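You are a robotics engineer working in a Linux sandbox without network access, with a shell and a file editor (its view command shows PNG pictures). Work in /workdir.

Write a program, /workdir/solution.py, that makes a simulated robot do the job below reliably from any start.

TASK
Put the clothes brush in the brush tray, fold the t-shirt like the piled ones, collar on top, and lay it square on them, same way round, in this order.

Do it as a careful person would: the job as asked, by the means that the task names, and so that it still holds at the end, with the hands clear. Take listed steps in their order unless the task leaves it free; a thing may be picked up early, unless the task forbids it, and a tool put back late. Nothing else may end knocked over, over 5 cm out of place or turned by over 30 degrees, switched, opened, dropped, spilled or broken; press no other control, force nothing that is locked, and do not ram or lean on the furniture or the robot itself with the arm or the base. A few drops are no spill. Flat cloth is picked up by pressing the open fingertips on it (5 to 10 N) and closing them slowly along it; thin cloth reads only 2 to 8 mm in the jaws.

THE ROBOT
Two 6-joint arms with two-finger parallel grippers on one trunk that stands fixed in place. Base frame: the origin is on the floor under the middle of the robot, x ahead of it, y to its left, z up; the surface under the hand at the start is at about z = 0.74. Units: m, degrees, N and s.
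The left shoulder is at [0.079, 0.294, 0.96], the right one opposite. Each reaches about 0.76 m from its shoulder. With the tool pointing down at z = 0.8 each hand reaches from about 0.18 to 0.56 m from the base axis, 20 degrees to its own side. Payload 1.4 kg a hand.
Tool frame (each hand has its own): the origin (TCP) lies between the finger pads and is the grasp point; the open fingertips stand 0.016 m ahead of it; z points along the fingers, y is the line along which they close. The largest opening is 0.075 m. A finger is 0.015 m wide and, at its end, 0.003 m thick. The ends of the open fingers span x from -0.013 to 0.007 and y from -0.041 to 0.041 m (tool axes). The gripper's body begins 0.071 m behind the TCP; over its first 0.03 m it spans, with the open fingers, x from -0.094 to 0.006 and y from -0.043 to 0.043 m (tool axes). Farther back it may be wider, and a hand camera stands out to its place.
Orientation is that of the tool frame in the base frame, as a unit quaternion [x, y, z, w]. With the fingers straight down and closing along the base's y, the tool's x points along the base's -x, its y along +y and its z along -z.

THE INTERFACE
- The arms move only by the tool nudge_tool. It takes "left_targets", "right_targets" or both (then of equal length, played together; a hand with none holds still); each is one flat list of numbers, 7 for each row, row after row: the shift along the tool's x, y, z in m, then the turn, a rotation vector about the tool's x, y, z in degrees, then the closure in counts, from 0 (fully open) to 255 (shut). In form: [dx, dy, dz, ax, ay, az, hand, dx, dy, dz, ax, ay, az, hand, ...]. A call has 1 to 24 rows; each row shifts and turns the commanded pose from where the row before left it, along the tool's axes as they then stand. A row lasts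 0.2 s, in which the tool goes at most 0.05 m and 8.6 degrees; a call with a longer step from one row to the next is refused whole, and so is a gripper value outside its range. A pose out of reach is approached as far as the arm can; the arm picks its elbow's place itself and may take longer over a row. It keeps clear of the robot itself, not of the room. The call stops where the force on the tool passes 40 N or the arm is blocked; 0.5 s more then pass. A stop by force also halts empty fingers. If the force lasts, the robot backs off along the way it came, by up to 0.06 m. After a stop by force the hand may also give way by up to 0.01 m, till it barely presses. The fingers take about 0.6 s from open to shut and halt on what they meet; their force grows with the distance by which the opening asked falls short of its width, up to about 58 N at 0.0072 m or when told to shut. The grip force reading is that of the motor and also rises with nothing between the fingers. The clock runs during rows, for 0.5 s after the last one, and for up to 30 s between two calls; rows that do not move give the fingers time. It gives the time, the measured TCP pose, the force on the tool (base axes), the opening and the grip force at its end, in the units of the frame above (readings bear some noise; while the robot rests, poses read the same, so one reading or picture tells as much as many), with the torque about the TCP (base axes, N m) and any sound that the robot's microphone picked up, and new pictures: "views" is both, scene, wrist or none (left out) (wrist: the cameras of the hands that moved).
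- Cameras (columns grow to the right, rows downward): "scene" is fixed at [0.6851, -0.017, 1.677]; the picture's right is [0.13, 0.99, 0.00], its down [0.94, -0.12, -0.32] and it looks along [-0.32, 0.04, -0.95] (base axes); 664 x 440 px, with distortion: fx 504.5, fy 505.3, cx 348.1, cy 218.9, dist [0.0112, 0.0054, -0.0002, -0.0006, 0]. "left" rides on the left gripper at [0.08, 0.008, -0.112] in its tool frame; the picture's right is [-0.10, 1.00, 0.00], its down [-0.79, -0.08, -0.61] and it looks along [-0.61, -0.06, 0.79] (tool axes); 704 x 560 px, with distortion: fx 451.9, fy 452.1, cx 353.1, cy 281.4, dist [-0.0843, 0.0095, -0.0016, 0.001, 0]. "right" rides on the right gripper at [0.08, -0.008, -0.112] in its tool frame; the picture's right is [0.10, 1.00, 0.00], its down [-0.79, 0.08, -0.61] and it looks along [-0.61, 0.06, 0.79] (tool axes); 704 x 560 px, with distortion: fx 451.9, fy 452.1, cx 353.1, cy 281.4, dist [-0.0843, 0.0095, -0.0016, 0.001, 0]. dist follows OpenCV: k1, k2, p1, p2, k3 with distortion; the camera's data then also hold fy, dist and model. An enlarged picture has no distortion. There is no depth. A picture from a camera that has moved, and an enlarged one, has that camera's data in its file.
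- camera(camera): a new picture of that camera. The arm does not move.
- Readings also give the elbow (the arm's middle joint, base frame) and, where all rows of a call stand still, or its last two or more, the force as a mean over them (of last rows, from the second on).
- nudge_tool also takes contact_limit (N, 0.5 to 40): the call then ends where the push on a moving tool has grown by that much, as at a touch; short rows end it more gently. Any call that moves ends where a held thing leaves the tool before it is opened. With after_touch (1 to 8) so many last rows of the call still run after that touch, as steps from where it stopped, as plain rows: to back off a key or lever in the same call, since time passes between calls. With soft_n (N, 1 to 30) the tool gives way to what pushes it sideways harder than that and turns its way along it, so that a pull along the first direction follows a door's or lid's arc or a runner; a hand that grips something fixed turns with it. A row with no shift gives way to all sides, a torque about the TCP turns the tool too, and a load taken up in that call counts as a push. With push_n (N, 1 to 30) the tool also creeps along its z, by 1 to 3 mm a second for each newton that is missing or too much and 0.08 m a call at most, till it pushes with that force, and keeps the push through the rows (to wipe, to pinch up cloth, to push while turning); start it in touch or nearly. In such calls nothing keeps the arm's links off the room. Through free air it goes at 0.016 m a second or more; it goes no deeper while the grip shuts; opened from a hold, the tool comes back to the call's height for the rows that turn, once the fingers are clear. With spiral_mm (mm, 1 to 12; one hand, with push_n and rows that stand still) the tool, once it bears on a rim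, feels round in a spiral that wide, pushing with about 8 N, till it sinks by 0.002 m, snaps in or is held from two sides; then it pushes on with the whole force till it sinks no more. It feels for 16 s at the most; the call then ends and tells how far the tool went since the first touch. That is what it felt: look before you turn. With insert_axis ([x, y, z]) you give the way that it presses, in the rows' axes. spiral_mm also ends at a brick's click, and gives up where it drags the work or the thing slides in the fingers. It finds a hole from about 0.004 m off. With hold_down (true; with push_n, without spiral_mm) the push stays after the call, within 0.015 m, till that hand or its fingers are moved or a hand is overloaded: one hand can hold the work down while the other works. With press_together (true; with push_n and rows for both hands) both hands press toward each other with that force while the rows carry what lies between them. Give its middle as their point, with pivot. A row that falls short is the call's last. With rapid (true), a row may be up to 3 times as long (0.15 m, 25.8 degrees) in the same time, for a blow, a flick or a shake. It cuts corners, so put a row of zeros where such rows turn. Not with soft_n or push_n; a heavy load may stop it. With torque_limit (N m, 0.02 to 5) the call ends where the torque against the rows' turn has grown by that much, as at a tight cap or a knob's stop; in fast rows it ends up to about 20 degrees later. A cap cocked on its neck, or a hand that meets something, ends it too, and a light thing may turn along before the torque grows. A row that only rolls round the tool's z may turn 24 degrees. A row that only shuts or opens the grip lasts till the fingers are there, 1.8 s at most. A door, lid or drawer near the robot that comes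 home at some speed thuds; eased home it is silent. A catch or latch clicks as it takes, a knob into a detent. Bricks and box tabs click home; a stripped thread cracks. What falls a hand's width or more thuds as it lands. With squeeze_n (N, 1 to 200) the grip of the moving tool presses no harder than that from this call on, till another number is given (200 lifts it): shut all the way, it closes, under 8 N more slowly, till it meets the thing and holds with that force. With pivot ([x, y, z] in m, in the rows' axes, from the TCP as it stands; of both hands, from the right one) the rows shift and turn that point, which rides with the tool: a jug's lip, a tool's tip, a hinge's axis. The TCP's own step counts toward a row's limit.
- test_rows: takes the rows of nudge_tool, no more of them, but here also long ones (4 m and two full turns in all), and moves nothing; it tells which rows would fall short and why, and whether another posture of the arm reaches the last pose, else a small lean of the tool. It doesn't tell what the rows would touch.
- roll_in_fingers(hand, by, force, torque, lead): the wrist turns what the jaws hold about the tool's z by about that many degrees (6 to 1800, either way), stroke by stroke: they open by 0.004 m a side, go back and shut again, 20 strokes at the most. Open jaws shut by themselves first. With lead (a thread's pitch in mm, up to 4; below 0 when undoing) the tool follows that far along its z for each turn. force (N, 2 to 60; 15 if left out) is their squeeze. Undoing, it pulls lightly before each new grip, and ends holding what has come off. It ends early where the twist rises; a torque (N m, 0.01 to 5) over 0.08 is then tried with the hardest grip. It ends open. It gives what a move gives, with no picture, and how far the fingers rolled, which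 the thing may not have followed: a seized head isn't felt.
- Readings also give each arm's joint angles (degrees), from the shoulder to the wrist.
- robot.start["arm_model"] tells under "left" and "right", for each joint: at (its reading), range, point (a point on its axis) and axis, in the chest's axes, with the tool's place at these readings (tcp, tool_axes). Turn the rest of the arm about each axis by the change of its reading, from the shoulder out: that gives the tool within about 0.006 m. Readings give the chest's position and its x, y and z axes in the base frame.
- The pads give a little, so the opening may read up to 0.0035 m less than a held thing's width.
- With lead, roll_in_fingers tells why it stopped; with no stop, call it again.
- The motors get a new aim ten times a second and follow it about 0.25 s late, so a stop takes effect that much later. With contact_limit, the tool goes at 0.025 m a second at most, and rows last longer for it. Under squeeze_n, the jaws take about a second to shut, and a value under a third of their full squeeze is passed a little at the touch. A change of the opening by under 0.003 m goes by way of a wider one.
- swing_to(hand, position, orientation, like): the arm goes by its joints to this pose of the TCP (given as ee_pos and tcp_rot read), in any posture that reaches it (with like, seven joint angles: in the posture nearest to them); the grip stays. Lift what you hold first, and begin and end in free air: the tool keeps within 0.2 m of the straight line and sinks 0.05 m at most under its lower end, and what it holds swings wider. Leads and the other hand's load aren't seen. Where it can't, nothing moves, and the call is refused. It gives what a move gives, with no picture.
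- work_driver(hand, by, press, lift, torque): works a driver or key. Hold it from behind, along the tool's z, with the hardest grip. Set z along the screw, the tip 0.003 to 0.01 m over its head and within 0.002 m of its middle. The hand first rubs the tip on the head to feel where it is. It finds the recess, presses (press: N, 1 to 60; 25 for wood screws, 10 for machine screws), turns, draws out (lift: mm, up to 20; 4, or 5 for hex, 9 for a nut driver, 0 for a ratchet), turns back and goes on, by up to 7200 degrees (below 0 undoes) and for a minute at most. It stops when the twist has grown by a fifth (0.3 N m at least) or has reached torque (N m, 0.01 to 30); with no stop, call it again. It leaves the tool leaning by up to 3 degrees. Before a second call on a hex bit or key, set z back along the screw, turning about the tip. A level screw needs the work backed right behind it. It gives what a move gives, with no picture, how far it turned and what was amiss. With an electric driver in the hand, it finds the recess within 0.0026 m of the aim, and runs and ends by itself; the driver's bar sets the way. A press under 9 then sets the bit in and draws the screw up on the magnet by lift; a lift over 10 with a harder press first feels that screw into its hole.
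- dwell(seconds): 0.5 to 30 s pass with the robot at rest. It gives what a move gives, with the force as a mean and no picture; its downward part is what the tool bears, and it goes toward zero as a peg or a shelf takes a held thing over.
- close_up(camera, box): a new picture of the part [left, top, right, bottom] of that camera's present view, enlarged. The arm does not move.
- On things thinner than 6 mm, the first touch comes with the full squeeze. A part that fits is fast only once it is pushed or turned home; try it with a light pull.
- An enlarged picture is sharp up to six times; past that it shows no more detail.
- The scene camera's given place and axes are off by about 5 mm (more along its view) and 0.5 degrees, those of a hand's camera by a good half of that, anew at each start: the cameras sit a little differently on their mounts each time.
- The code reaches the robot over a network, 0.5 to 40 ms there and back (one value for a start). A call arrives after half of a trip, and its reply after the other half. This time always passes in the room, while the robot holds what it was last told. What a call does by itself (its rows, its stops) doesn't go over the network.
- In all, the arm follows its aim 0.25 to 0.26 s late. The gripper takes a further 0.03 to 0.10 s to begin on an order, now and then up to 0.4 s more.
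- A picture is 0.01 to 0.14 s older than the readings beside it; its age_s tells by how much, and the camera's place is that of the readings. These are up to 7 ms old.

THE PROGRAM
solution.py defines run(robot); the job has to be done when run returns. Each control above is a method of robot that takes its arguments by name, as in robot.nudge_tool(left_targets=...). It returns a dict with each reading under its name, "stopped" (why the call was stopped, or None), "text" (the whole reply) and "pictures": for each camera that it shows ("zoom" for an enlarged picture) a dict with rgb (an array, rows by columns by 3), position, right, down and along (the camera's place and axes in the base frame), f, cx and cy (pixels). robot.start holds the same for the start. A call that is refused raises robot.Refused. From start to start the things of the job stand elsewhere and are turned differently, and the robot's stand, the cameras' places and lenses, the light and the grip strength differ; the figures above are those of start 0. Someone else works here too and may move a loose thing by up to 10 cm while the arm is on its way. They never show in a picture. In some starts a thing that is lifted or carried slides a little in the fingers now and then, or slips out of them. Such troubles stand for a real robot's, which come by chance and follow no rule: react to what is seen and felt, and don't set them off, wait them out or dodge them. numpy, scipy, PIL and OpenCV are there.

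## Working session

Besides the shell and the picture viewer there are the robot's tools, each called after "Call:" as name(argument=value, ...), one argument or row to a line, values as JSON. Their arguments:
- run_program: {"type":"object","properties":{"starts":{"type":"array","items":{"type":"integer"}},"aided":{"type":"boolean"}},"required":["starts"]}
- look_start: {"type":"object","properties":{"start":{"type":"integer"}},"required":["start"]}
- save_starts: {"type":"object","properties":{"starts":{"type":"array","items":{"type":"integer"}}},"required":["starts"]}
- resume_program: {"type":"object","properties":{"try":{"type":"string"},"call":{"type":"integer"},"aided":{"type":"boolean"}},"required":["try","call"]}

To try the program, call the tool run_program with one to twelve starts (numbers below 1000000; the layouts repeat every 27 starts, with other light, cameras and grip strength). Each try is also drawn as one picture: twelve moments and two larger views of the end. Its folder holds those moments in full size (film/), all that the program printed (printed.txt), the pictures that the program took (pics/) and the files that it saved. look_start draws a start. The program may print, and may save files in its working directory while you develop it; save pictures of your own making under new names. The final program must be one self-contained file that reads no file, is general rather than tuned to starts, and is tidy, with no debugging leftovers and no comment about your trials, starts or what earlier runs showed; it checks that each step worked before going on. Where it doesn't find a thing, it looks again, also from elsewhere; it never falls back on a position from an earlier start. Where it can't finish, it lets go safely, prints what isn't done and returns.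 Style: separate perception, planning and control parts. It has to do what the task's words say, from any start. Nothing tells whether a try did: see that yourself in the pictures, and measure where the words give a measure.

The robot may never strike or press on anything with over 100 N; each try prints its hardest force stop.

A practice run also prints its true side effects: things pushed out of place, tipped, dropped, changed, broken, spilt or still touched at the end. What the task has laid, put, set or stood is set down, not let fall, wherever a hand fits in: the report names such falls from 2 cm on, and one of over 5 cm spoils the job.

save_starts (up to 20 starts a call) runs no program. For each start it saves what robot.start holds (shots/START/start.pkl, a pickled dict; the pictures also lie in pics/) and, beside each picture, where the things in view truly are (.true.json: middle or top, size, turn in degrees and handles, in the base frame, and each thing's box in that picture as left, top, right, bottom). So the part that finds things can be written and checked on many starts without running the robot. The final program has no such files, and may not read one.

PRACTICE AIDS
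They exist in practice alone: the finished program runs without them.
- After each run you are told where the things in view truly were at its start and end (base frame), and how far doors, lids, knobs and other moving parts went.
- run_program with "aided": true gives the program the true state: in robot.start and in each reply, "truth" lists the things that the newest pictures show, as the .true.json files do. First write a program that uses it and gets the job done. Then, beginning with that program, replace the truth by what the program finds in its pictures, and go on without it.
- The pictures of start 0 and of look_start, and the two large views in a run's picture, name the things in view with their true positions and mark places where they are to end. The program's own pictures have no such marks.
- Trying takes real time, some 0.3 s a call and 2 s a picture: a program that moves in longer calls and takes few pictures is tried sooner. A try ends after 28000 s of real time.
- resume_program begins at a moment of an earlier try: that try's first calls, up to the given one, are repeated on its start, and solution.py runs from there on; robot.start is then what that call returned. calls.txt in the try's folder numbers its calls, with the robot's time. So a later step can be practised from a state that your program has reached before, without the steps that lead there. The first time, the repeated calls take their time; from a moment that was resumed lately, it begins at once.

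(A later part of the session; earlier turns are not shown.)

```bash
cd /workdir && cat solution.py | sed -n 520,920p
```

```text
    @classmethod
    def of(cls, rot):
        yaw, side, pitch = Rotation.from_matrix(rot @ tool(0)).as_euler("ZXY", degrees=True)
        return cls(yaw, -pitch, side)

    @property
    def rot(self):
        return tool(*self)

    @property
    def height(self):
        """Of the TCP, with the pads on the brush's back and the lower finger off the table."""
        return BRUSH_TOP - 0.01 + 0.015 * abs(np.sin(np.radians(self.side)))

    def over(self, place, first):
        """Where the TCP belongs for the brush, picked up with `first`, to settle at `place`."""
        roll = np.radians(self.side - first.side)
        return place.at(z=self.height) - 0.02 * np.sin(roll) * towards(self.yaw + 90)


def possible_hold(arm, place, yaw, lean, sides):
    """The hold at `place` with the first of these sideways tilts that the arm can take, or None."""
    for side in sides:
        hold = Hold(wrapped(yaw), lean, side)
        if all(arm.reaches(place.at(z=hold.height + lift), hold.rot) for lift in (0, 0.05)):
            return hold
    return None


def plan_set_down(arm, target, first):
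    """Cost and hold for standing a brush, picked up with `first`, lengthwise at `target`."""
    sides = sorted(range(-48, 49, 4), key=lambda side: abs(side - first.side / 2))
    options = []
    for flip, askew, pitch in itertools.product((0, 180), (0, -10, 10), (0, -8, 8)):
        hold = possible_hold(arm, target, target.heading + flip + askew, first.lean + pitch, sides)
        if hold:
            options.append(((hold.side - first.side) ** 2 / 15 + hold.side ** 2 / 60
                            + 0.7 * abs(askew) + abs(pitch), hold))
    return min(options, default=(np.inf, None))


def plan_pick(arm, brush, target):
    """The hold for picking the brush up that suits the target too; None if there is none."""
    sides = sorted(range(-24, 25, 4), key=abs)
    options = []
    for lean, flip in itertools.product((0, 10, 20, 30), (0, 180)):
        hold = possible_hold(arm, brush, brush.heading + flip, lean, sides)
        cost = plan_set_down(arm, target, hold)[0] if hold else np.inf
        if np.isfinite(cost):
            options.append((cost + hold.side ** 2 / 15 + 0.1 * lean, hold))
    return min(options, default=(np.inf, None))[1]


def carry_path(arm, start, end, first, last, pile):
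    """A low path from one hold to another; it bows away from the pile, or else rises over it."""
    path = []
    for share in np.linspace(0, 1, 7):
        hold = Hold(*np.add(first, share * np.subtract(last, first)))
        pos = at_height(start + share * (end - start), hold.height + CARRY)
        pos[0] += np.sin(np.pi * share) * 0.3 * max(0.0, end[0] - start[0])
        if np.all(np.abs(pile.local(pos)) < 0.19):
            pos[2] += PILE_TOP - TRAY_TOP
        path.append(Waypoint(pos, arm.within_reach(pos, hold.rot)))
    return path


class Style(namedtuple("Style", "gap clear dip scoop thickness")):
    """How an edge of cloth is pinched.

    The jaws' opening, how far outside the edge the outer finger comes down, the tilt that puts
    that finger lower, the share of its way that the inner one is spared, and the edge's thickness.
    """

    def attempts(self):
        """This style, then ones that reach further and further into the cloth."""
        return [self._replace(clear=self.clear - 0.005 * misses) for misses in range(4)]


CUFF_PINCH = Style(0.035, 0.005, 2, 0.0, 0.004)
SIDE_PINCH = Style(0.03, 0.002, 2, 0.0, 0.008)
HEM_PINCH = Style(0.038, 0.01, 8, 0.6, 0.008)
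FOLD_PINCH = Style(0.045, 0.012, 12, 0.7, 0.02)


class Pinch(namedtuple("Pinch", "edge inward rot style flank")):
    """A point of an edge of cloth, the way from it into the cloth, and the tool's orientation.

    Near a corner, `flank` is such a point and way for the edge round the corner.
    """

    @classmethod
    def plan(cls, arm, edge, inward, rot, style, flank=None):
        rot = turn_about(np.cross(inward, UP), style.dip) @ rot
        pinch = cls(at_height(edge, TABLE), inward, rot, style, flank)
        return pinch._replace(rot=arm.within_reach(pinch.tcp, rot))

    @property
    def tcp(self):
        """Where the TCP is when the outer fingertip stands on the table."""
        closing = self.rot[:, 1] * np.sign(self.rot[:, 1] @ self.inward)
        fingertip = self.edge - self.style.clear * self.inward
        return fingertip - TIP * self.rot[:, 2] + self.style.gap / 2 * closing


def clear_of_stand(tip, yaw):
    """An orientation that leans back near the robot, to keep the hand's camera off its stand."""
    return tool(yaw, np.interp(tip[0], (0.22, 0.32), (-33, 0)))


def arc_path(arm, start, tip, rot, height):
    """An arc from the waypoint `start` that ends with the fingertips at `tip`."""
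    end = tip - TIP * arm.within_reach(tip + TIP * UP, rot)[:, 2]
    path = []
    for share in np.linspace(0, 1, 7)[1:]:
        pos = (start.pos + (end - start.pos) * (1 - np.cos(np.pi * share)) / 2
               + height * np.sin(np.pi * share) * UP)
        path.append(Waypoint(pos, arm.within_reach(pos, between(start.rot, rot, share))))
    return path


def plan_tuck(arm, patch, shirt):
    """How to fold in the part that sticks out most at a side; None if none does by much.

    Gives the pinch, and the end of the fingertips' arc with their orientation and its height.
    """
    aheads, lefts = shirt.local(patch.points)
    corner = abs(lefts).argmax()
    if abs(lefts[corner]) < HALF_WIDTH + 0.02:
        return None
    side, at_hem = np.sign(lefts[corner]), aheads[corner] < 0.1
    ahead = max(aheads[corner], 0.012) + (0.022 if at_hem else 0.0)
    half, further = (patch.extent(shirt.at(ahead + more), side * shirt.left) for more in (0, 0.06))
    slant = np.degrees(np.arctan2(half - further, 0.06)).clip(0, 30) if at_hem else 0.0
    edge = shirt.at(ahead, side * half)
    yaw = shirt.heading - side * slant
    pinch = Pinch.plan(arm, edge, towards(yaw - side * 90), clear_of_stand(edge, yaw), SIDE_PINCH)
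    way = 1.4 * (half - HALF_WIDTH) + 0.005
    if at_hem:
        ahead = min(ahead, 0.042)
    tip = shirt.at(ahead, side * (half - 0.015 - way), TABLE + 0.015)
    rot = clear_of_stand(tip, shirt.heading + side * slant / 2)
    return pinch, tip, rot, 0.02 + 0.33 * way


def facing(side, heading):
    """How the hand on this side holds a cross edge of the shirt: leaning towards the other hand."""
    return tool(heading - 90 * side, 23)


def plan_corners(hands, patch, place, inward, style):
    """A pinch for each hand near its own end of the cross edge that runs through `place`."""
    near = place.at() + 0.03 * inward
    ends = {side: patch.extent(near, side * place.left) for side in (1, -1)}
    middle = near + 0.07 * inward + (ends[1] - ends[-1]) / 2 * place.left
    half = np.clip((ends[1] + ends[-1]) / 2 - 0.022, 0.067, 0.095)
    pinches = {}
    for hand in hands:
        outward = hand.side * place.left
        inside = middle + half * outward
        pinches[hand] = Pinch.plan(hand.arm, inside - patch.extent(inside, -inward) * inward,
                                   inward, facing(hand.side, place.heading), style,
                                   (near + ends[hand.side] * outward, -outward))
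    return pinches


def paired_path(arm, side, left, stations):
    """One hand's part in carrying a cross edge through stations (place, distance ahead, height)."""
    path = []
    for place, ahead, z in stations:
        pos = place.at(ahead, left, z)
        path.append(Waypoint(pos, arm.within_reach(pos, facing(side, place.heading))))
    return path


def turnover_stations(packet, length, pile):
    """The way of the packet's fold: up, across to the pile's far edge, then down and back.

    It is one sweep, because the side folds creep open for as long as the packet hangs.
    """
    far, high = length / 2 + 0.014, PILE_TOP + length + 0.025
    return ([(packet, length / 2 - 0.03, 0.87), (packet, 0.09, high - 0.02), (pile, far, high)]
            + [(pile, far - length * back, PILE_TOP + length * up)
               for back, up in ((0, 0.92), (0.2, 0.7), (0.57, 0.42), (0.89, 0.16))])


def slide_path(arm, start, way, turn=0.0):
    """The way of a hand that takes cloth along by pressing on it, and turns it meanwhile."""
    yaw = arm.azimuth(start) - 0.42 * turn if turn else 0.0
    lean = np.interp(np.linalg.norm((start + way - arm.base) * FLAT), (0.46, 0.6), (0, 30))
    return [Waypoint(pos, arm.within_reach(pos, tool(yaw + share * turn, 0.0 if turn else lean)))
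            for share in np.linspace(0, 1, 4) for pos in [start + share * way]]


# ----------------------------------------------------------------- control

class Hand:
    """One hand: where it is and where it has been told to go (its aim).

    Both are true poses; the robot's readings and commands differ by the arm's errors.
    """

    def __init__(self, name, start):
        self.name = name
        self.side = 1 if name == "left" else -1
        self.arm = Arm(start["arm_model"][name], vec(*start["chest position"]))
        self.read(start)
        self.aim = Waypoint(self.pos, self.rot, min(self.gap, FULL_GAP))

    def read(self, reply):
        self.reading = (vec(*reply[f"{self.name}_ee_pos"]),
                        Rotation.from_quat(reply[f"{self.name}_tcp_rot"]).as_matrix())
        self.gap = reply[f"{self.name}_finger_gap"]
        self.elbow = vec(*reply[f"{self.name}_elbow"])
        self.pos, self.rot = self.arm.true_pose(*self.reading)

    def allow_for(self, errors):
        """From now on, reckon with these errors of the arm."""
        command = self.arm.command_for(*self.aim[:2])
        self.arm.errors = errors
        self.aim = Waypoint(*self.arm.true_pose(*command), self.aim.gap)
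        self.pos, self.rot = self.arm.true_pose(*self.reading)

    def allowing_for_lag(self, target):
        """The aim that brings the hand to `target`, going by how it trails its aim now."""
        return target + np.clip(0.8 * (self.aim.pos - self.pos), -0.012, 0.012)

    def shifted_to(self, pos, gap=None):
        """The waypoint at `pos` that turns the hand as little as its reach allows."""
        return Waypoint(pos, self.arm.within_reach(pos, self.aim.rot), gap)

    def row_to(self, pose):
        """The nudge_tool row from the aim to `pose`, which becomes the aim."""
        start, axes = self.arm.command_for(*self.aim[:2])
        end, rot = self.arm.command_for(*pose[:2])
        row = [*axes.T @ (end - start), *turn_between(axes, rot),
               round(255 * (1 - pose.gap / FULL_GAP))]
        self.aim = pose
        return [float(value) for value in row]

    def gripper_parts(self):
        """Corners of convex parts that cover the fingers and the gripper's front."""
        parts = [corners((-0.09, 0.006), (-0.05, 0.05), (-0.066, -0.09))]
        for side in (-1, 1):
            face = side * (self.gap / 2 - 0.001)
            parts.append(np.vstack([
                corners((-0.013, 0.007), (face, face + side * 0.005), [TIP]),
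                corners((-0.035, 0.012), (face, face + side * 0.028), [-0.055]),
                corners((-0.06, 0.006), (face, face + side * 0.028), [-0.075])]))
        return [self.pos + part @ self.rot.T for part in parts]

    def arm_parts(self):
        """The same for the rest of the hand, its camera and the arm."""
        parts = [corners((-0.095, 0.01), (-0.05, 0.05), (-0.07, -0.27)),
                 corners((0.0, 0.11), (-0.025, 0.025), (-0.09, -0.15))]
        parts = [self.pos + part @ self.rot.T for part in parts]
        joints = [self.arm.base, self.elbow, self.pos + self.rot @ (self.arm.wrist * 1.4)]
        cube = corners(*[(-0.04, 0.04)] * 3)
        return parts + [np.vstack([a + cube, b + cube]) for a, b in itertools.pairwise(joints)]


class Rig:
    """Moves both hands and takes the pictures."""

    def __init__(self, robot):
        self.robot = robot
        self.left, self.right = Hand("left", robot.start), Hand("right", robot.start)
        self.hands = (self.left, self.right)
        self.scene_correction = np.eye(4)

    def read(self, reply):
        for hand in self.hands:
            hand.read(reply)
        return reply

    def look(self, through=None):
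        """A view from the camera of the hand `through`, or else from the scene camera."""
        name = through.name if through else "scene"
        obstacles = []
        for hand in self.hands:
            obstacles += hand.gripper_parts() + ([] if hand is through else hand.arm_parts())
        correction = (through.arm.displacement(*through.reading, through.arm.errors) if through
                      else self.scene_correction)
        return View(self.robot.camera(camera=name)["pictures"][name], correction, obstacles)

    def move(self, paths, step=0.04, hold=0, **options):
        """Take the hands through their waypoints together; False if they were stopped."""
        poses = {hand: [hand.aim] for hand in paths}
        for waypoints in zip(*paths.values()):
            legs = {}
            for hand, waypoint in zip(paths, waypoints):
                start = poses[hand][-1]
                end = Waypoint(*(old if new is None else new for old, new in zip(start, waypoint)))
                legs[hand] = (start, end)
            count = 1 + int(max(max(np.linalg.norm(end.pos - start.pos) / step,
                                    np.linalg.norm(turn_between(start.rot, end.rot)) / 7.5)
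                                for start, end in legs.values()))
            for hand, (start, end) in legs.items():
                poses[hand] += [Waypoint(start.pos + share * (end.pos - start.pos),
                                         between(start.rot, end.rot, share),
                                         start.gap + share * (end.gap - start.gap))
                                for share in np.arange(1, count + 1) / count]
        poses = {hand: path[1:] + path[-1:] * hold for hand, path in poses.items()}
        for first in range(0, max(map(len, poses.values())), 24):
            rows = {f"{hand.name}_targets": [value for pose in path[first:first + 24]
                                             for value in hand.row_to(pose)]
                    for hand, path in poses.items()}
            reply = self.read(self.robot.nudge_tool(**rows, **options))
            if reply["stopped"] or any(np.linalg.norm(hand.pos - hand.aim.pos) > 0.05
                                       for hand in paths):
                for hand in paths:
                    hand.aim = Waypoint(hand.pos, hand.rot, hand.aim.gap)
                return False
        return True

    def press(self, paths, force, step=0.04):
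        """Follow the paths while pushing down on the table with `force`."""
        down = unit(sum(-hand.aim.rot[2] for hand in paths))
        done = self.move(paths, step, push_n=force, insert_axis=down.tolist())
        for hand in paths:
            hand.aim = hand.aim._replace(pos=at_height(hand.aim.pos, hand.pos[2]))
        return done

    def set_gap(self, hands, gap, **options):
        self.move({hand: [Waypoint(gap=gap)] for hand in hands}, **options)

    def fly(self, hand, pos, rot):
        """Swing an empty hand through free air; this also resets its aim exactly."""
        rot = hand.arm.within_reach(pos, rot)
        command = hand.arm.command_for(pos, rot)
        like = np.zeros(7)
        like[hand.arm.turning] = hand.arm.joints(*command)
        try:
            self.read(self.robot.swing_to(
                hand=hand.name, position=command[0].tolist(), like=like.tolist(),
                orientation=Rotation.from_matrix(command[1]).as_quat().tolist()))
            hand.aim = Waypoint(pos, rot, hand.aim.gap)
        except self.robot.Refused:
            self.move({hand: [Waypoint(pos, rot)]})
        if np.linalg.norm(hand.pos - pos) > 0.04:
            hand.aim = Waypoint(hand.pos, hand.rot, hand.aim.gap)
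            raise Failed(f"the {hand.name} arm was stopped on its way")

    def rise(self, hands, height=0.88):
        """Take hands straight up, clear of everything on the table."""
        targets = {hand: at_height(hand.aim.pos, height)
                   for hand in hands if hand.aim.pos[2] < height}
        if targets:
            self.move({hand: [hand.shifted_to(pos)] for hand, pos in targets.items()})

    def seize(self, hand):
        """Shut the jaws on the brush and lift it at once, before its bristles work on the cloth."""
        hand.aim = hand.aim._replace(gap=0.0)
        lifts = np.cumsum([1, 1, 1, 1, 3, 4, 8, 13, 13]) / 1000
        self.move({hand: [Waypoint(hand.aim.pos + lift * UP) for lift in lifts]}, squeeze_n=20)
        return hand.gap > BRUSH_GAP

    def unhand(self, hand):
        """Let go of the brush and draw the fingers back along their length.

        On the way, the lower finger of a tilted hand stands the brush up on its bristles.
        """
        self.set_gap([hand], 0.05, hold=1, squeeze_n=200)
        _, closing, along = hand.aim.rot.T
        aside = hand.aim.pos + 0.05 * closing[2] * closing
        gap = min(0.06 + 0.025 * abs(closing[2]), FULL_GAP)
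        for pos, step in ((aside, 0.005), (aside - 0.06 * along, 0.02)):
            self.move({hand: [hand.shifted_to(pos, gap)]}, step)

    def park(self, *hands):
        """Take hands out to their sides, where they hide nothing from the scene camera."""
        self.rise(hands)
        for hand in hands:
            spot = vec(0.24, hand.side * 0.54, 0.95)
            if np.linalg.norm(hand.pos - spot) > 0.03:
                self.fly(hand, spot, tool(hand.side * 45, 10))

    def look_at(self, spot):
        """A view of a spot on the table from the nearer hand, which is then parked again."""
        hand = self.left if spot[1] > 0 else self.right
        self.fly(hand, *lookout(hand.arm, spot))
        view = self.look(hand)
        self.park(hand)
        return view

    def touch_down(self, targets):
        """Take hands slowly down to these points, and press on till they sink no further."""
        for lift in (0.018, 0.006):
            self.move({hand: [Waypoint(hand.allowing_for_lag(target + lift * UP))]
                       for hand, target in targets.items()}, step=0.008)
        for _ in range(4):
            heights = {hand: hand.pos[2] for hand in targets}
            self.press({hand: [Waypoint()] * 4 for hand in targets}, PRESS)
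            if all(heights[hand] - hand.pos[2] < 0.005 for hand in targets):
                break

    def pinch(self, pinches):
        """Take an edge of cloth with each of the hands; False, with open hands, if one misses."""
        for hand, pinch in pinches.items():
            self.fly(hand, pinch.tcp + vec(0.03, 0, 0.08) - 0.07 * pinch.rot[:, 2], pinch.rot)
        self.move({hand: [Waypoint(pinch.tcp + (0.03 + pinch.style.thickness) * UP, pinch.rot,
                                   pinch.style.gap)] for hand, pinch in pinches.items()})
```

```bash
cd /workdir && cat solution.py | sed -n 920,1279p
```

```text
                                   pinch.style.gap)] for hand, pinch in pinches.items()})
        pinches = {hand: self.sharpen(hand, pinch) for hand, pinch in pinches.items()}
        self.touch_down({hand: pinch.tcp for hand, pinch in pinches.items()})
        paths = {}
        for hand, (_, inward, _, style, _) in pinches.items():
            paths[hand] = [Waypoint()] * 4 + [
                Waypoint(hand.aim.pos + share * style.scoop * style.gap / 2 * inward,
                         gap=(1 - share) * style.gap) for share in (0.25, 0.5, 0.75, 1, 1)]
        self.press(paths, PRESS)
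        if self.holding(pinches):
            return True
        self.release(pinches)
        return False

    def slide(self, hand, path):
        """Press the open fingertips on the cloth under the start of the path, and follow it."""
        first = path[0]
        self.fly(hand, first.pos + 0.12 * UP, first.rot)
        self.move({hand: [Waypoint(first.pos + 0.035 * UP, gap=0.06)]})
        self.touch_down({hand: first.pos})
        offset = hand.aim.pos - first.pos
        self.press({hand: [Waypoint()] * 3
                    + [Waypoint(pos + offset, rot) for pos, rot, _ in path[1:]]}, 5, 0.008)
        self.park(hand)

    def sharpen(self, hand, pinch):
        """The pinch, moved to where the hand's own camera shows the cloth's edges."""
        view, edge, lift = self.look(hand), pinch.edge, pinch.style.thickness / 2 * UP
        if pinch.flank:
            point, inward = pinch.flank
            edge = edge + edge_shift(view, point + lift, inward)
        return pinch._replace(edge=edge + edge_shift(view, edge + lift, pinch.inward))

    @staticmethod
    def holding(hands):
        return all(hand.gap > CLOTH_GAP for hand in hands)

    def release(self, hands):
        """Let go of cloth and take the hands away."""
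        self.set_gap(hands, 0.028, hold=1)
        self.rise(hands, max(hand.aim.pos[2] for hand in hands) + 0.07)
        self.park(*hands)

    def lower(self, hand):
        """Take a hand down till it, or what it holds, touches something."""
        pos = at_height(hand.aim.pos, BRUSH_TOP)
        self.move({hand: [hand.shifted_to(pos)]}, contact_limit=12)

    def let_go(self):
        """Set down whatever the hands hold, and take them away."""
        with contextlib.suppress(Failed, self.robot.Refused):
            for hand in self.hands:
                if hand.aim.gap == 0 and self.holding([hand]):
                    self.lower(hand)
        with contextlib.suppress(Failed, self.robot.Refused):
            self.set_gap(self.hands, 0.06, hold=1, squeeze_n=200)
            self.park(*self.hands)


# ------------------------------------------------------------------- steps

class Job:
    """The steps of the task, and what has been seen of the things so far."""

    # Where each hand studies the flat shirt from: (towards the collar, to the left, yaw).
    STUDY = dict(left=((0.2, 0.2, 25), (0.24, -0.08, -25), (0.1, 0.13, -90)),
                 right=((0.1, -0.15, 90), (0.18, -0.26, 25), (0.36, -0.36, 75)))

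    def __init__(self, robot):
        self.rig = Rig(robot)
        self.brush = self.tray = self.pile = self.shirt = self.packet = None

    # Looking

    def locate(self, name, shape, near, span, swing, likely=None):
        """Find a thing with the scene camera, or else with a hand's, round its likeliest place."""
        middle = shape.outline(likely or near)[0].mean(0)
        for shift in (None, (0, 0), (0.1, 0), (-0.1, 0), (0, 0.15), (0, -0.15)):
            view = self.rig.look_at(middle + vec(*shift, 0)) if shift else self.rig.look()
            place = self.find(shape, view, near, span, swing)
            if place:
                return place
        raise Failed(f"the {name} was not found")

    def find(self, shape, view, *where):
        if shape is BRUSH:      # the print on the pile has the colour of wood
            view.hide(PILE.outline(self.pile)[0])
        return shape.find(view, *where)

    def observe(self, centre):
        """The cloth round `centre`; the hands' cameras add what the scene camera misses."""
        views = [self.rig.look()]
        patch = Patch(views, centre)
        while len(views) < 4 and (len(patch.unseen) > 12 or not len(patch.points)):
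            gap = patch.unseen.mean(0) if len(patch.unseen) else centre
            views.append(self.rig.look_at(gap))
            patch = Patch(views, centre)
        if len(patch.points) < 1000:
            raise Failed("the t-shirt was not found")
        return patch

    def survey(self):
        self.rig.park(*self.rig.hands)
        self.shirt = self.locate("t-shirt", SHIRT, Place(0.25, 0.2, 0), 0.12, 30)
        self.calibrate()
        self.pile = self.locate("pile", PILE, Place(0.38, -0.24, 0), 0.18, 30)
        self.tray = self.locate("tray", TRAY, Place(0.62, -0.22, 90), 0.2, 90)
        self.brush = self.locate("brush", BRUSH, Place(0.48, 0.1, 0), 0.25, 90)

    def calibrate(self):
        """Learn how the hands and the scene camera are off, from views of the flat shirt."""
        rig = self.rig
        view = rig.look()
        eye = view.eye
        shots = [Shot(view, lambda errors: rigid(errors[12:15], eye, errors[15:18]))]
        parts = {rig.left: slice(0, 6), rig.right: slice(6, 12)}
        for hand, part in parts.items():
            for ahead, left, yaw in self.STUDY[hand.name]:
                rig.fly(hand, self.shirt.at(ahead, left, 0.92), tool(self.shirt.heading + yaw, 10))
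                shots.append(Shot(rig.look(hand), lambda errors, arm=hand.arm, pose=hand.reading,
                                  part=part: arm.displacement(*pose, errors[part])))
            rig.park(hand)
        errors = calibrate(shots, self.shirt, 2 * HAND_SPREADS + SCENE_SPREADS)
        if errors is not None:
            rig.scene_correction = shots[0].correction(errors)
            for hand, part in parts.items():
                hand.allow_for(errors[part])

    # The brush

    def stow_brush(self):
        """Put the brush in its tray, again if it slips or the tray is moved meanwhile."""
        rig = self.rig
        for _ in range(6):
            if plan_pick(rig.right.arm, self.brush, self.tray):
                self.carry_brush(rig.right, self.tray, is_tray=True)
            else:
                self.carry_brush(rig.left, Place(0.42, 0.04, 20), is_tray=False)
            rig.park(*rig.hands)
            self.tray = self.locate("tray", TRAY, self.tray, 0.15, 90)
            self.brush = self.locate("brush", BRUSH, Place(0.52, -0.06, 0), 0.36, 90, self.tray)
            ahead, left = self.tray.local(self.brush.at())
            if (abs(ahead) < 0.04 and abs(left) < 0.03
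                    and abs(wrapped(self.brush.heading - self.tray.heading, 180)) < 28):
                return
        raise Failed("the brush did not stay in the tray")

    def carry_brush(self, hand, target, is_tray):
        """Take the brush to the tray, or to a place from which the other hand can."""
        rig = self.rig
        first = self.reach_for_brush(hand, target)
        above_hold = hand.pos[2] - first.height if first else 0.0
        if not (first and rig.seize(hand)):
            rig.set_gap([hand], 0.06, squeeze_n=200)
            return
        hold, path = first, []
        for _ in range(5):
            if not path:
                last = plan_set_down(hand.arm, target, first)[1]
                if not last:
                    raise Failed("the tray is out of reach")
                end = last.over(target, first)
                path = carry_path(hand.arm, hand.aim.pos, end, hold, last, self.pile)
            leg, path = path[:4], path[4:]
            if not rig.move({hand: leg}) or hand.gap < BRUSH_GAP:
                break
            seen = TRAY.follow(rig.look(), target) if is_tray else target
            if seen is not target:
                target, hold, path = seen, Hold.of(hand.aim.rot), []
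            elif not path:
                rig.move({hand: [Waypoint(hand.allowing_for_lag(end + 0.03 * UP), last.rot)]})
                end = hand.allowing_for_lag(end + (above_hold - 0.003) * UP)
                rig.move({hand: [Waypoint(end)]}, step=0.015)
                break
        else:
            rig.lower(hand)
        rig.unhand(hand)

    def reach_for_brush(self, hand, target):
        """Put the open jaws round the brush's back; gives the hold, or None if that failed."""
        brush, hold = self.sight_brush(hand, target)
        if not brush:
            return None
        grip = brush.at(z=hold.height)
        rot = hand.arm.within_reach(grip, hold.rot)
        path = [Waypoint(hand.allowing_for_lag(grip - 0.03 * rot[:, 2]), rot, 0.064),
                Waypoint(hand.allowing_for_lag(grip))]
        return hold if self.rig.move({hand: path}, step=0.02) else None

    def sight_brush(self, hand, target):
        """Hover before the brush till the hand's camera shows it where it was expected.

        Gives its place as that hand sees it, and the hold; (None, None) if it is lost.
        """
        rig, place = self.rig, self.brush
        for _ in range(3):
            hold = plan_pick(hand.arm, place, target)
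            if not hold:
                break
            hover = place.at(z=hold.height + 0.01) - 0.05 * hold.rot[:, 2]
            rig.rise([hand])
            rig.fly(hand, at_height(hover, 0.9), hold.rot)
            rig.move({hand: [Waypoint(hover, hand.arm.within_reach(hover, hold.rot), FULL_GAP)]})
            seen = self.find(BRUSH, rig.look(hand), place, 0.13, 60)
            if not seen:
                break
            turned = seen.heading - place.heading
            if seen.distance(place) < 0.035 and abs(turned) < 12:
                # This slanting view tells small shifts along the brush poorly.
                doubt = np.clip(place.local(seen.at())[0], -0.014, 0.014) * place.ahead
                return seen.shifted(-doubt), hold._replace(yaw=hold.yaw + turned)
            place = seen
        return None, None

    # Folding

    def fold_shirt(self):
        self.fold_sleeve(-1, SHIRT)
        self.fold_sleeve(1, SHIRT_LEFT)
        self.fold_hem(self.tuck_sides())

    def fold_sleeve(self, side, outline):
        """Fold one side in, by carrying its cuff over to the middle of the back."""
        rig, hand = self.rig, self.rig.left
        for style in CUFF_PINCH.attempts():
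            shirt = self.shirt = self.locate("t-shirt", outline, self.shirt, 0.12, 20)
            yaw = shirt.heading + side * CUFF_SLANT
            cuff = Pinch.plan(hand.arm, shirt.at(CUFF[0], side * CUFF[1]),
                              towards(yaw - side * 90), tool(yaw, 20), style)
            if rig.pinch({hand: cuff}):
                tip = shirt.at(CUFF[0] + 0.03, -side * 0.022, TABLE + 0.022)
                rot = tool(shirt.heading - side * CUFF_SLANT, 25)
                rig.move({hand: arc_path(hand.arm, hand.aim, tip, rot, 0.09)}, step=0.03)
                rig.release([hand])
                if not rig.look().shows_cloth(cuff.edge + 0.02 * cuff.inward):
                    return
        raise Failed("a sleeve could not be folded in")

    def measure_strip(self):
        """The shirt with its sides folded in; its place is taken from its upper part."""
        shirt = self.shirt
        patch = self.observe(shirt.at(0.25, 0, TABLE + 0.008))
        middles = [(patch.extent(shirt.at(ahead), shirt.left)
                    - patch.extent(shirt.at(ahead), -shirt.left)) / 2
                   for ahead in np.arange(0.24, 0.44, 0.02)]
        hem = 0.1 - patch.extent(shirt.at(0.1), -shirt.ahead, 0.04)
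        self.shirt = shirt.shifted(hem * shirt.ahead
                                   + np.clip(np.median(middles), -0.025, 0.025) * shirt.left)
        return patch

    def tuck_sides(self):
        """Slide the hem clear of the robot's stand; fold in what still sticks out at the sides."""
        rig, hand = self.rig, self.rig.left
        for _ in range(7):
            patch, shirt = self.measure_strip(), self.shirt
            if shirt.x < 0.245:
                way = (0.27 - shirt.x) * shirt.ahead
                rig.slide(hand, slide_path(hand.arm, shirt.at(0.38, 0, TABLE + 0.022), way))
                continue
            tuck = plan_tuck(hand.arm, patch, shirt)
            if not tuck:
                return patch
            pinch, tip, rot, height = tuck
            if rig.pinch({hand: pinch}):
                rig.move({hand: arc_path(hand.arm, hand.aim, tip, rot, height)}, step=0.03)
                rig.release([hand])
        return self.measure_strip()

    def fold_hem(self, patch):
        """Lift the hem with both hands, which draws the collar into reach, and lay it on that."""
        rig = self.rig
        for style in HEM_PINCH.attempts():
            shirt = self.shirt
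            if rig.pinch(plan_corners(rig.hands, patch, shirt, shirt.ahead, style)):
                break
            patch = self.measure_strip()
        else:
            raise Failed("the hem could not be pinched")
        half = (rig.left.aim.pos - rig.right.aim.pos) @ shirt.left / 2
        lefts = {hand: hand.side * min(half, 0.09) for hand in rig.hands}
        lift = 0.255 - shirt.x
        self.carry_edge(lefts, [(shirt, lift, z) for z in (0.86, 0.96, 1.04)])
        neck = lift + 0.275
        neck += edge_shift(rig.look(), shirt.at(neck), -shirt.ahead, 0.08) @ shirt.ahead
        self.carry_edge(lefts, [(shirt, lift + 0.035, 0.96), (shirt, lift + 0.085, 0.895),
                                (shirt, neck - 0.085, 0.85), (shirt, neck, 0.795)])
        rig.release(rig.hands)
        self.packet = shirt.shifted((neck - 0.09) * shirt.ahead)
        length, width = self.measure_packet()[1:]
        if length > 0.33 or width > 0.3:
            raise Failed("the hem did not stay on the collar")

    def carry_edge(self, lefts, stations, step=0.04):
        """Carry an edge through the stations, each hand this far to their left."""
        paths = {hand: paired_path(hand.arm, hand.side, left, stations)
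                 for hand, left in lefts.items()}
        if not (self.rig.move(paths, step) and self.rig.holding(lefts)):
            raise Failed("the t-shirt was not carried to the end of its way")

    def measure_packet(self):
        """The folded shirt, its length and its width."""
        patch = self.observe(self.packet.at(z=TABLE + 0.014))
        self.packet, length, width = patch.rectangle(self.packet.heading)
        return patch, length, width

    # Stacking

    def stack_shirt(self):
        self.pile = self.locate("pile", PILE, self.pile, 0.132, 40)
        self.spin_packet()
        self.lay_packet()
        view = self.rig.look().hide(TRAY.outline(self.tray)[0])
        if overhang(view, self.pile).max() > 0.035:
            raise Failed("it stands out beyond the pile")

    def spin_packet(self):
        """Press on the packet and turn it on the table till its collar points at the robot."""
        rig, hand = self.rig, self.rig.left
        goal = Place(0.345, max(self.pile.y + 0.29, 0.06), 180)
        for _ in range(4):
            packet = self.packet
            turn = wrapped(goal.heading - packet.heading + 90) - 90
            if abs(turn) < 15 and packet.distance(goal) < 0.06:
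                return
            rig.slide(hand, slide_path(hand.arm, packet.at(z=TABLE + 0.025),
                                       goal.at() - packet.at(), turn + np.sign(turn) * 18))
            self.packet = goal
            self.measure_packet()
        raise Failed("the folded t-shirt did not turn round")

    def lay_packet(self):
        """Lift the packet by its fold and lay it over onto the pile, collar first."""
        rig = self.rig
        for style in FOLD_PINCH.attempts():
            patch, length, _ = self.measure_packet()
            packet = self.packet._replace(heading=self.packet.heading - 180)
            fold = packet.shifted(length / 2 * packet.ahead)
            if rig.pinch(plan_corners(rig.hands, patch, fold, -packet.ahead, style)):
                break
        else:
            raise Failed("the folded t-shirt could not be pinched")
        lefts = {hand: packet.local(hand.aim.pos)[1] + hand.side * 0.002 for hand in rig.hands}
        self.pile = PILE.follow(rig.look(), self.pile)
        self.carry_edge(lefts, turnover_stations(packet, length, self.pile), step=0.048)
        rig.release(rig.hands)


def run(robot):
    job = Job(robot)
    steps = [("putting the brush in its tray", job.stow_brush),
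             ("folding the t-shirt", job.fold_shirt),
             ("laying it square on the pile", job.stack_shirt)]
    try:
        job.survey()
        while steps:
            steps[0][1]()
            del steps[0]
    except (Failed, robot.Refused) as trouble:
        print(f"Not done: {', '.join(name for name, _ in steps)} ({trouble}).")
        job.rig.let_go()
```

Call:
run_program(
  starts=[141,142,143,144,145,146,147,148,149,150,151,152],
)

```text
start 141: the program ran to its end; ended at 209 s after 155 calls; force stops 0; side effects: none; picture: runs/049_start141/film.png
truly, at the start (base frame, m): clothes brush middle [0.47, 0.04, 0.761], turned -25.0 degrees; brush tray top [0.574, -0.296, 0.744], turned -81.0 degrees; purple t-shirt middle [0.469, 0.14, 0.742], its own corners (two of the hem, then the upper outer ends) [[0.209, -0.042, 0.742], [0.209, 0.322, 0.743], [0.596, 0.415, 0.743], [0.596, -0.135, 0.743]], the middle of its top edge [0.693, 0.14, 0.742], 100% lying open; folded purple t-shirt middle [0.333, -0.331, 0.792], turned -92.0 degrees; folded purple t-shirt middle [0.33, -0.332, 0.771], turned -91.0 degrees; folded purple t-shirt middle [0.336, -0.339, 0.75], turned -94.0 degrees; brush tray middle [0.574, -0.296, 0.752], turned -81.0 degrees
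truly, at the end (base frame, m): clothes brush middle [0.565, -0.296, 0.761], turned 98.0 degrees; brush tray top [0.574, -0.296, 0.744], turned -81.0 degrees; purple t-shirt middle [0.335, -0.332, 0.816], its own corners (two of the hem, then the upper outer ends) [[0.425, -0.287, 0.808], [0.455, -0.428, 0.805], [0.388, -0.294, 0.822], [0.37, -0.405, 0.817]], the middle of its top edge [0.451, -0.34, 0.81], 26% lying open; folded purple t-shirt middle [0.333, -0.331, 0.792], turned -92.0 degrees; folded purple t-shirt middle [0.33, -0.332, 0.771], turned -91.0 degrees; folded purple t-shirt middle [0.336, -0.339, 0.75], turned -94.0 degrees

start 142: the program ran to its end; ended at 154 s after 132 calls; force stops 0; side effects: none; picture: runs/049_start142/film.png
truly, at the start (base frame, m): clothes brush middle [0.517, 0.097, 0.761], turned -12.0 degrees; brush tray top [0.658, -0.208, 0.744], turned -121.0 degrees; purple t-shirt middle [0.519, 0.19, 0.742], its own corners (two of the hem, then the upper outer ends) [[0.259, 0.008, 0.742], [0.259, 0.372, 0.743], [0.646, 0.465, 0.743], [0.646, -0.085, 0.743]], the middle of its top edge [0.743, 0.19, 0.742], 100% lying open; folded purple t-shirt middle [0.383, -0.24, 0.792], turned -88.0 degrees; folded purple t-shirt middle [0.384, -0.238, 0.771], turned -87.0 degrees; folded purple t-shirt middle [0.388, -0.245, 0.75], turned -90.0 degrees; brush tray middle [0.658, -0.208, 0.752], turned -121.0 degrees
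truly, at the end (base frame, m): clothes brush middle [0.651, -0.209, 0.761], turned 51.0 degrees; brush tray top [0.657, -0.207, 0.744], turned -120.0 degrees; purple t-shirt middle [0.375, -0.231, 0.817], its own corners (two of the hem, then the upper outer ends) [[0.464, -0.154, 0.804], [0.485, -0.308, 0.812], [0.424, -0.221, 0.813], [0.424, -0.285, 0.821]], the middle of its top edge [0.499, -0.238, 0.804], 27% lying open; folded purple t-shirt middle [0.383, -0.24, 0.792], turned -88.0 degrees; folded purple t-shirt middle [0.384, -0.238, 0.771], turned -87.0 degrees; folded purple t-shirt middle [0.388, -0.245, 0.75], turned -90.0 degrees

start 143: the program ran to its end; ended at 177 s after 143 calls; force stops 0; side effects: none; picture: runs/049_start143/film.png
truly, at the start (base frame, m): clothes brush middle [0.467, 0.062, 0.761], turned 0.0 degrees; brush tray top [0.658, -0.272, 0.744], turned -99.0 degrees; purple t-shirt middle [0.469, 0.14, 0.742], its own corners (two of the hem, then the upper outer ends) [[0.209, -0.042, 0.742], [0.209, 0.322, 0.743], [0.596, 0.415, 0.743], [0.596, -0.135, 0.743]], the middle of its top edge [0.693, 0.14, 0.742], 100% lying open; folded purple t-shirt middle [0.332, -0.261, 0.792], turned -92.0 degrees; folded purple t-shirt middle [0.329, -0.262, 0.771], turned -91.0 degrees; folded purple t-shirt middle [0.335, -0.27, 0.75], turned -94.0 degrees; brush tray middle [0.658, -0.272, 0.752], turned -99.0 degrees
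truly, at the end (base frame, m): clothes brush middle [0.655, -0.277, 0.761], turned 70.0 degrees; brush tray top [0.658, -0.272, 0.744], turned -99.0 degrees; purple t-shirt middle [0.329, -0.261, 0.815], its own corners (two of the hem, then the upper outer ends) [[0.461, -0.214, 0.809], [0.432, -0.339, 0.807], [0.376, -0.218, 0.811], [0.367, -0.305, 0.827]], the middle of its top edge [0.445, -0.284, 0.804], 27% lying open; folded purple t-shirt middle [0.332, -0.261, 0.792], turned -92.0 degrees; folded purple t-shirt middle [0.329, -0.262, 0.771], turned -91.0 degrees; folded purple t-shirt middle [0.335, -0.27, 0.75], turned -94.0 degrees

start 144: the program ran to its end; ended at 201 s after 151 calls; force stops 0; side effects: none; picture: runs/049_start144/film.png
truly, at the start (base frame, m): clothes brush middle [0.471, 0.044, 0.761], turned -23.0 degrees; brush tray top [0.601, -0.259, 0.744], turned -54.0 degrees; purple t-shirt middle [0.469, 0.14, 0.742], its own corners (two of the hem, then the upper outer ends) [[0.209, -0.042, 0.742], [0.209, 0.322, 0.743], [0.596, 0.415, 0.743], [0.596, -0.135, 0.743]], the middle of its top edge [0.693, 0.14, 0.742], 100% lying open; folded purple t-shirt middle [0.334, -0.316, 0.792], turned -90.0 degrees; folded purple t-shirt middle [0.334, -0.314, 0.771], turned -89.0 degrees; folded purple t-shirt middle [0.337, -0.322, 0.75], turned -91.0 degrees
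truly, at the end (base frame, m): clothes brush middle [0.599, -0.267, 0.761], turned -49.0 degrees; brush tray top [0.601, -0.259, 0.744], turned -54.0 degrees; purple t-shirt middle [0.339, -0.316, 0.814], its own corners (two of the hem, then the upper outer ends) [[0.474, -0.279, 0.815], [0.447, -0.413, 0.807], [0.383, -0.281, 0.814], [0.361, -0.371, 0.817]], the middle of its top edge [0.45, -0.333, 0.814], 28% lying open; folded purple t-shirt middle [0.334, -0.316, 0.792], turned -90.0 degrees; folded purple t-shirt middle [0.334, -0.314, 0.771], turned -89.0 degrees; folded purple t-shirt middle [0.337, -0.322, 0.75], turned -91.0 degrees

start 145: the program ran to its end; ended at 186 s after 147 calls; force stops 0; side effects: none; picture: runs/049_start145/film.png
truly, at the start (base frame, m): clothes brush middle [0.47, 0.09, 0.761], turned -25.0 degrees; brush tray top [0.685, -0.241, 0.744], turned -52.0 degrees; purple t-shirt middle [0.469, 0.19, 0.742], its own corners (two of the hem, then the upper outer ends) [[0.209, 0.008, 0.742], [0.209, 0.372, 0.743], [0.596, 0.465, 0.743], [0.596, -0.085, 0.743]], the middle of its top edge [0.693, 0.19, 0.742], 100% lying open; folded purple t-shirt middle [0.333, -0.254, 0.792], turned -89.0 degrees; folded purple t-shirt middle [0.334, -0.252, 0.771], turned -88.0 degrees; folded purple t-shirt middle [0.337, -0.259, 0.75], turned -90.0 degrees
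truly, at the end (base frame, m): clothes brush middle [0.677, -0.245, 0.761], turned -51.0 degrees; brush tray top [0.682, -0.242, 0.744], turned -52.0 degrees; purple t-shirt middle [0.337, -0.256, 0.818], its own corners (two of the hem, then the upper outer ends) [[0.418, -0.185, 0.805], [0.438, -0.345, 0.809], [0.392, -0.223, 0.834], [0.381, -0.314, 0.83]], the middle of its top edge [0.456, -0.265, 0.799], 25% lying open; folded purple t-shirt middle [0.333, -0.254, 0.792], turned -89.0 degrees; folded purple t-shirt middle [0.334, -0.252, 0.771], turned -88.0 degrees; folded purple t-shirt middle [0.337, -0.259, 0.75], turned -90.0 degrees

start 146: the program ran to its end; ended at 198 s after 164 calls; force stops 0; side effects: none; picture: runs/049_start146/film.png
truly, at the start (base frame, m): clothes brush middle [0.462, 0.094, 0.761], turned -26.0 degrees; brush tray top [0.587, -0.259, 0.744], turned -108.0 degrees; purple t-shirt middle [0.469, 0.19, 0.742], its own corners (two of the hem, then the upper outer ends) [[0.209, 0.008, 0.742], [0.209, 0.372, 0.743], [0.596, 0.465, 0.743], [0.596, -0.085, 0.743]], the middle of its top edge [0.693, 0.19, 0.742], 100% lying open; folded purple t-shirt middle [0.334, -0.263, 0.792], turned -91.0 degrees; folded purple t-shirt middle [0.332, -0.263, 0.771], turned -90.0 degrees; folded purple t-shirt middle [0.337, -0.271, 0.75], turned -93.0 degrees; brush tray middle [0.587, -0.259, 0.752], turned -108.0 degrees
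truly, at the end (base frame, m): clothes brush middle [0.577, -0.261, 0.761], turned 73.0 degrees; brush tray top [0.587, -0.259, 0.744], turned -108.0 degrees; purple t-shirt middle [0.333, -0.256, 0.818], its own corners (two of the hem, then the upper outer ends) [[0.414, -0.218, 0.814], [0.441, -0.322, 0.804], [0.411, -0.249, 0.817], [0.373, -0.306, 0.812]], the middle of its top edge [0.454, -0.253, 0.801], 27% lying open; folded purple t-shirt middle [0.334, -0.263, 0.792], turned -91.0 degrees; folded purple t-shirt middle [0.332, -0.263, 0.771], turned -90.0 degrees; folded purple t-shirt middle [0.337, -0.271, 0.75], turned -93.0 degrees

start 147: the program ran to its end; ended at 166 s after 142 calls; force stops 0; side effects: none; picture: runs/049_start147/film.png
truly, at the start (base frame, m): clothes brush middle [0.47, 0.14, 0.761], turned -25.0 degrees; brush tray top [0.592, -0.197, 0.744], turned -90.0 degrees; purple t-shirt middle [0.469, 0.24, 0.742], its own corners (two of the hem, then the upper outer ends) [[0.209, 0.058, 0.742], [0.209, 0.422, 0.743], [0.596, 0.515, 0.743], [0.596, -0.035, 0.743]], the middle of its top edge [0.693, 0.24, 0.742], 100% lying open; folded purple t-shirt middle [0.331, -0.204, 0.792], turned -93.0 degrees; folded purple t-shirt middle [0.328, -0.205, 0.771], turned -92.0 degrees; folded purple t-shirt middle [0.334, -0.213, 0.75], turned -95.0 degrees; brush tray middle [0.592, -0.197, 0.752], turned -90.0 degrees
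truly, at the end (base frame, m): clothes brush middle [0.593, -0.193, 0.761], turned -89.0 degrees; brush tray top [0.592, -0.197, 0.744], turned -90.0 degrees; purple t-shirt middle [0.338, -0.209, 0.817], its own corners (two of the hem, then the upper outer ends) [[0.455, -0.145, 0.797], [0.41, -0.283, 0.811], [0.391, -0.182, 0.807], [0.386, -0.26, 0.827]], the middle of its top edge [0.457, -0.231, 0.794], 28% lying open; folded purple t-shirt middle [0.331, -0.204, 0.792], turned -93.0 degrees; folded purple t-shirt middle [0.328, -0.205, 0.771], turned -92.0 degrees; folded purple t-shirt middle [0.334, -0.213, 0.75], turned -95.0 degrees

start 148: the program ran to its end; ended at 178 s after 142 calls; force stops 0; side effects: none; picture: runs/049_start148/film.png
truly, at the start (base frame, m): clothes brush middle [0.47, 0.04, 0.761], turned -25.0 degrees; brush tray top [0.586, -0.294, 0.744], turned -65.0 degrees; purple t-shirt middle [0.469, 0.14, 0.742], its own corners (two of the hem, then the upper outer ends) [[0.209, -0.042, 0.742], [0.209, 0.322, 0.743], [0.596, 0.415, 0.743], [0.596, -0.135, 0.743]], the middle of its top edge [0.693, 0.14, 0.742], 100% lying open; folded purple t-shirt middle [0.327, -0.315, 0.792], turned -89.0 degrees; folded purple t-shirt middle [0.328, -0.314, 0.771], turned -88.0 degrees; folded purple t-shirt middle [0.331, -0.321, 0.75], turned -91.0 degrees
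truly, at the end (base frame, m): clothes brush middle [0.584, -0.298, 0.761], turned -64.0 degrees; brush tray top [0.586, -0.294, 0.744], turned -65.0 degrees; purple t-shirt middle [0.327, -0.315, 0.819], its own corners (two of the hem, then the upper outer ends) [[0.401, -0.247, 0.804], [0.432, -0.374, 0.807], [0.377, -0.276, 0.823], [0.368, -0.366, 0.834]], the middle of its top edge [0.445, -0.316, 0.802], 24% lying open; folded purple t-shirt middle [0.327, -0.315, 0.792], turned -89.0 degrees; folded purple t-shirt middle [0.328, -0.314, 0.771], turned -88.0 degrees; folded purple t-shirt middle [0.331, -0.321, 0.75], turned -91.0 degrees

start 149: the program ran to its end; ended at 172 s after 142 calls; force stops 0; side effects: none; picture: runs/049_start149/film.png
truly, at the start (base frame, m): clothes brush middle [0.465, 0.134, 0.761], turned 5.0 degrees; brush tray top [0.595, -0.227, 0.744], turned -72.0 degrees; purple t-shirt middle [0.469, 0.24, 0.742], its own corners (two of the hem, then the upper outer ends) [[0.209, 0.058, 0.742], [0.209, 0.422, 0.743], [0.596, 0.515, 0.743], [0.596, -0.035, 0.743]], the middle of its top edge [0.693, 0.24, 0.742], 100% lying open; folded purple t-shirt middle [0.334, -0.216, 0.792], turned -90.0 degrees; folded purple t-shirt middle [0.334, -0.214, 0.771], turned -89.0 degrees; folded purple t-shirt middle [0.337, -0.222, 0.75], turned -91.0 degrees; brush tray middle [0.595, -0.227, 0.752], turned -72.0 degrees
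truly, at the end (base frame, m): clothes brush middle [0.589, -0.213, 0.761], turned -70.0 degrees; brush tray top [0.595, -0.227, 0.744], turned -72.0 degrees; purple t-shirt middle [0.342, -0.212, 0.817], its own corners (two of the hem, then the upper outer ends) [[0.43, -0.119, 0.804], [0.433, -0.306, 0.81], [0.391, -0.18, 0.808], [0.377, -0.288, 0.835]], the middle of its top edge [0.455, -0.218, 0.798], 27% lying open; folded purple t-shirt middle [0.334, -0.216, 0.792], turned -90.0 degrees; folded purple t-shirt middle [0.334, -0.214, 0.771], turned -89.0 degrees; folded purple t-shirt middle [0.337, -0.222, 0.75], turned -91.0 degrees

start 150: the program ran to its end; ended at 167 s after 140 calls; force stops 0; side effects: none; picture: runs/049_start150/film.png
truly, at the start (base frame, m): clothes brush middle [0.47, 0.14, 0.761], turned -25.0 degrees; brush tray top [0.569, -0.2, 0.744], turned -95.0 degrees; purple t-shirt middle [0.469, 0.24, 0.742], its own corners (two of the hem, then the upper outer ends) [[0.209, 0.058, 0.742], [0.209, 0.422, 0.743], [0.596, 0.515, 0.743], [0.596, -0.035, 0.743]], the middle of its top edge [0.693, 0.24, 0.742], 100% lying open; folded purple t-shirt middle [0.334, -0.216, 0.792], turned -90.0 degrees; folded purple t-shirt middle [0.334, -0.214, 0.771], turned -89.0 degrees; folded purple t-shirt middle [0.337, -0.222, 0.75], turned -91.0 degrees; brush tray middle [0.569, -0.2, 0.752], turned -95.0 degrees
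truly, at the end (base frame, m): clothes brush middle [0.567, -0.203, 0.761], turned 87.0 degrees; brush tray top [0.569, -0.2, 0.744], turned -95.0 degrees; purple t-shirt middle [0.326, -0.213, 0.82], its own corners (two of the hem, then the upper outer ends) [[0.396, -0.163, 0.828], [0.403, -0.266, 0.806], [0.372, -0.173, 0.827], [0.369, -0.291, 0.824]], the middle of its top edge [0.448, -0.23, 0.804], 26% lying open; folded purple t-shirt middle [0.334, -0.216, 0.792], turned -90.0 degrees; folded purple t-shirt middle [0.334, -0.214, 0.771], turned -89.0 degrees; folded purple t-shirt middle [0.337, -0.222, 0.75], turned -91.0 degrees

start 151: the program ran to its end; ended at 174 s after 142 calls; force stops 0; side effects: none; picture: runs/049_start151/film.png
truly, at the start (base frame, m): clothes brush middle [0.47, 0.037, 0.761], turned -14.0 degrees; brush tray top [0.659, -0.282, 0.744], turned -106.0 degrees; purple t-shirt middle [0.469, 0.14, 0.742], its own corners (two of the hem, then the upper outer ends) [[0.209, -0.042, 0.742], [0.209, 0.322, 0.743], [0.596, 0.415, 0.743], [0.596, -0.135, 0.743]], the middle of its top edge [0.693, 0.14, 0.742], 100% lying open; folded purple t-shirt middle [0.331, -0.314, 0.792], turned -88.0 degrees; folded purple t-shirt middle [0.332, -0.312, 0.771], turned -87.0 degrees; folded purple t-shirt middle [0.336, -0.319, 0.75], turned -90.0 degrees; brush tray middle [0.659, -0.282, 0.752], turned -106.0 degrees
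truly, at the end (base frame, m): clothes brush middle [0.654, -0.293, 0.761], turned -112.0 degrees; brush tray top [0.659, -0.282, 0.744], turned -106.0 degrees; purple t-shirt middle [0.333, -0.331, 0.813], its own corners (two of the hem, then the upper outer ends) [[0.462, -0.258, 0.811], [0.434, -0.425, 0.783], [0.393, -0.311, 0.813], [0.363, -0.373, 0.815]], the middle of its top edge [0.452, -0.335, 0.803], 29% lying open; folded purple t-shirt middle [0.331, -0.314, 0.792], turned -88.0 degrees; folded purple t-shirt middle [0.332, -0.312, 0.771], turned -87.0 degrees; folded purple t-shirt middle [0.336, -0.319, 0.75], turned -90.0 degrees

start 152: the program ran to its end; ended at 171 s after 140 calls; force stops 0; side effects: none; picture: runs/049_start152/film.png
truly, at the start (base frame, m): clothes brush middle [0.47, 0.04, 0.761], turned -25.0 degrees; brush tray top [0.644, -0.334, 0.744], turned -93.0 degrees; purple t-shirt middle [0.469, 0.14, 0.742], its own corners (two of the hem, then the upper outer ends) [[0.209, -0.042, 0.742], [0.209, 0.322, 0.743], [0.596, 0.415, 0.743], [0.596, -0.135, 0.743]], the middle of its top edge [0.693, 0.14, 0.742], 100% lying open; folded purple t-shirt middle [0.331, -0.301, 0.792], turned -89.0 degrees; folded purple t-shirt middle [0.332, -0.299, 0.771], turned -88.0 degrees; folded purple t-shirt middle [0.335, -0.307, 0.75], turned -90.0 degrees
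truly, at the end (base frame, m): clothes brush middle [0.652, -0.343, 0.761], turned -93.0 degrees; brush tray top [0.644, -0.334, 0.744], turned -93.0 degrees; purple t-shirt middle [0.335, -0.315, 0.813], its own corners (two of the hem, then the upper outer ends) [[0.475, -0.256, 0.802], [0.444, -0.422, 0.758], [0.393, -0.285, 0.822], [0.36, -0.365, 0.814]], the middle of its top edge [0.444, -0.317, 0.811], 28% lying open; folded purple t-shirt middle [0.331, -0.301, 0.792], turned -89.0 degrees; folded purple t-shirt middle [0.332, -0.299, 0.771], turned -88.0 degrees; folded purple t-shirt middle [0.335, -0.307, 0.75], turned -90.0 degrees
```

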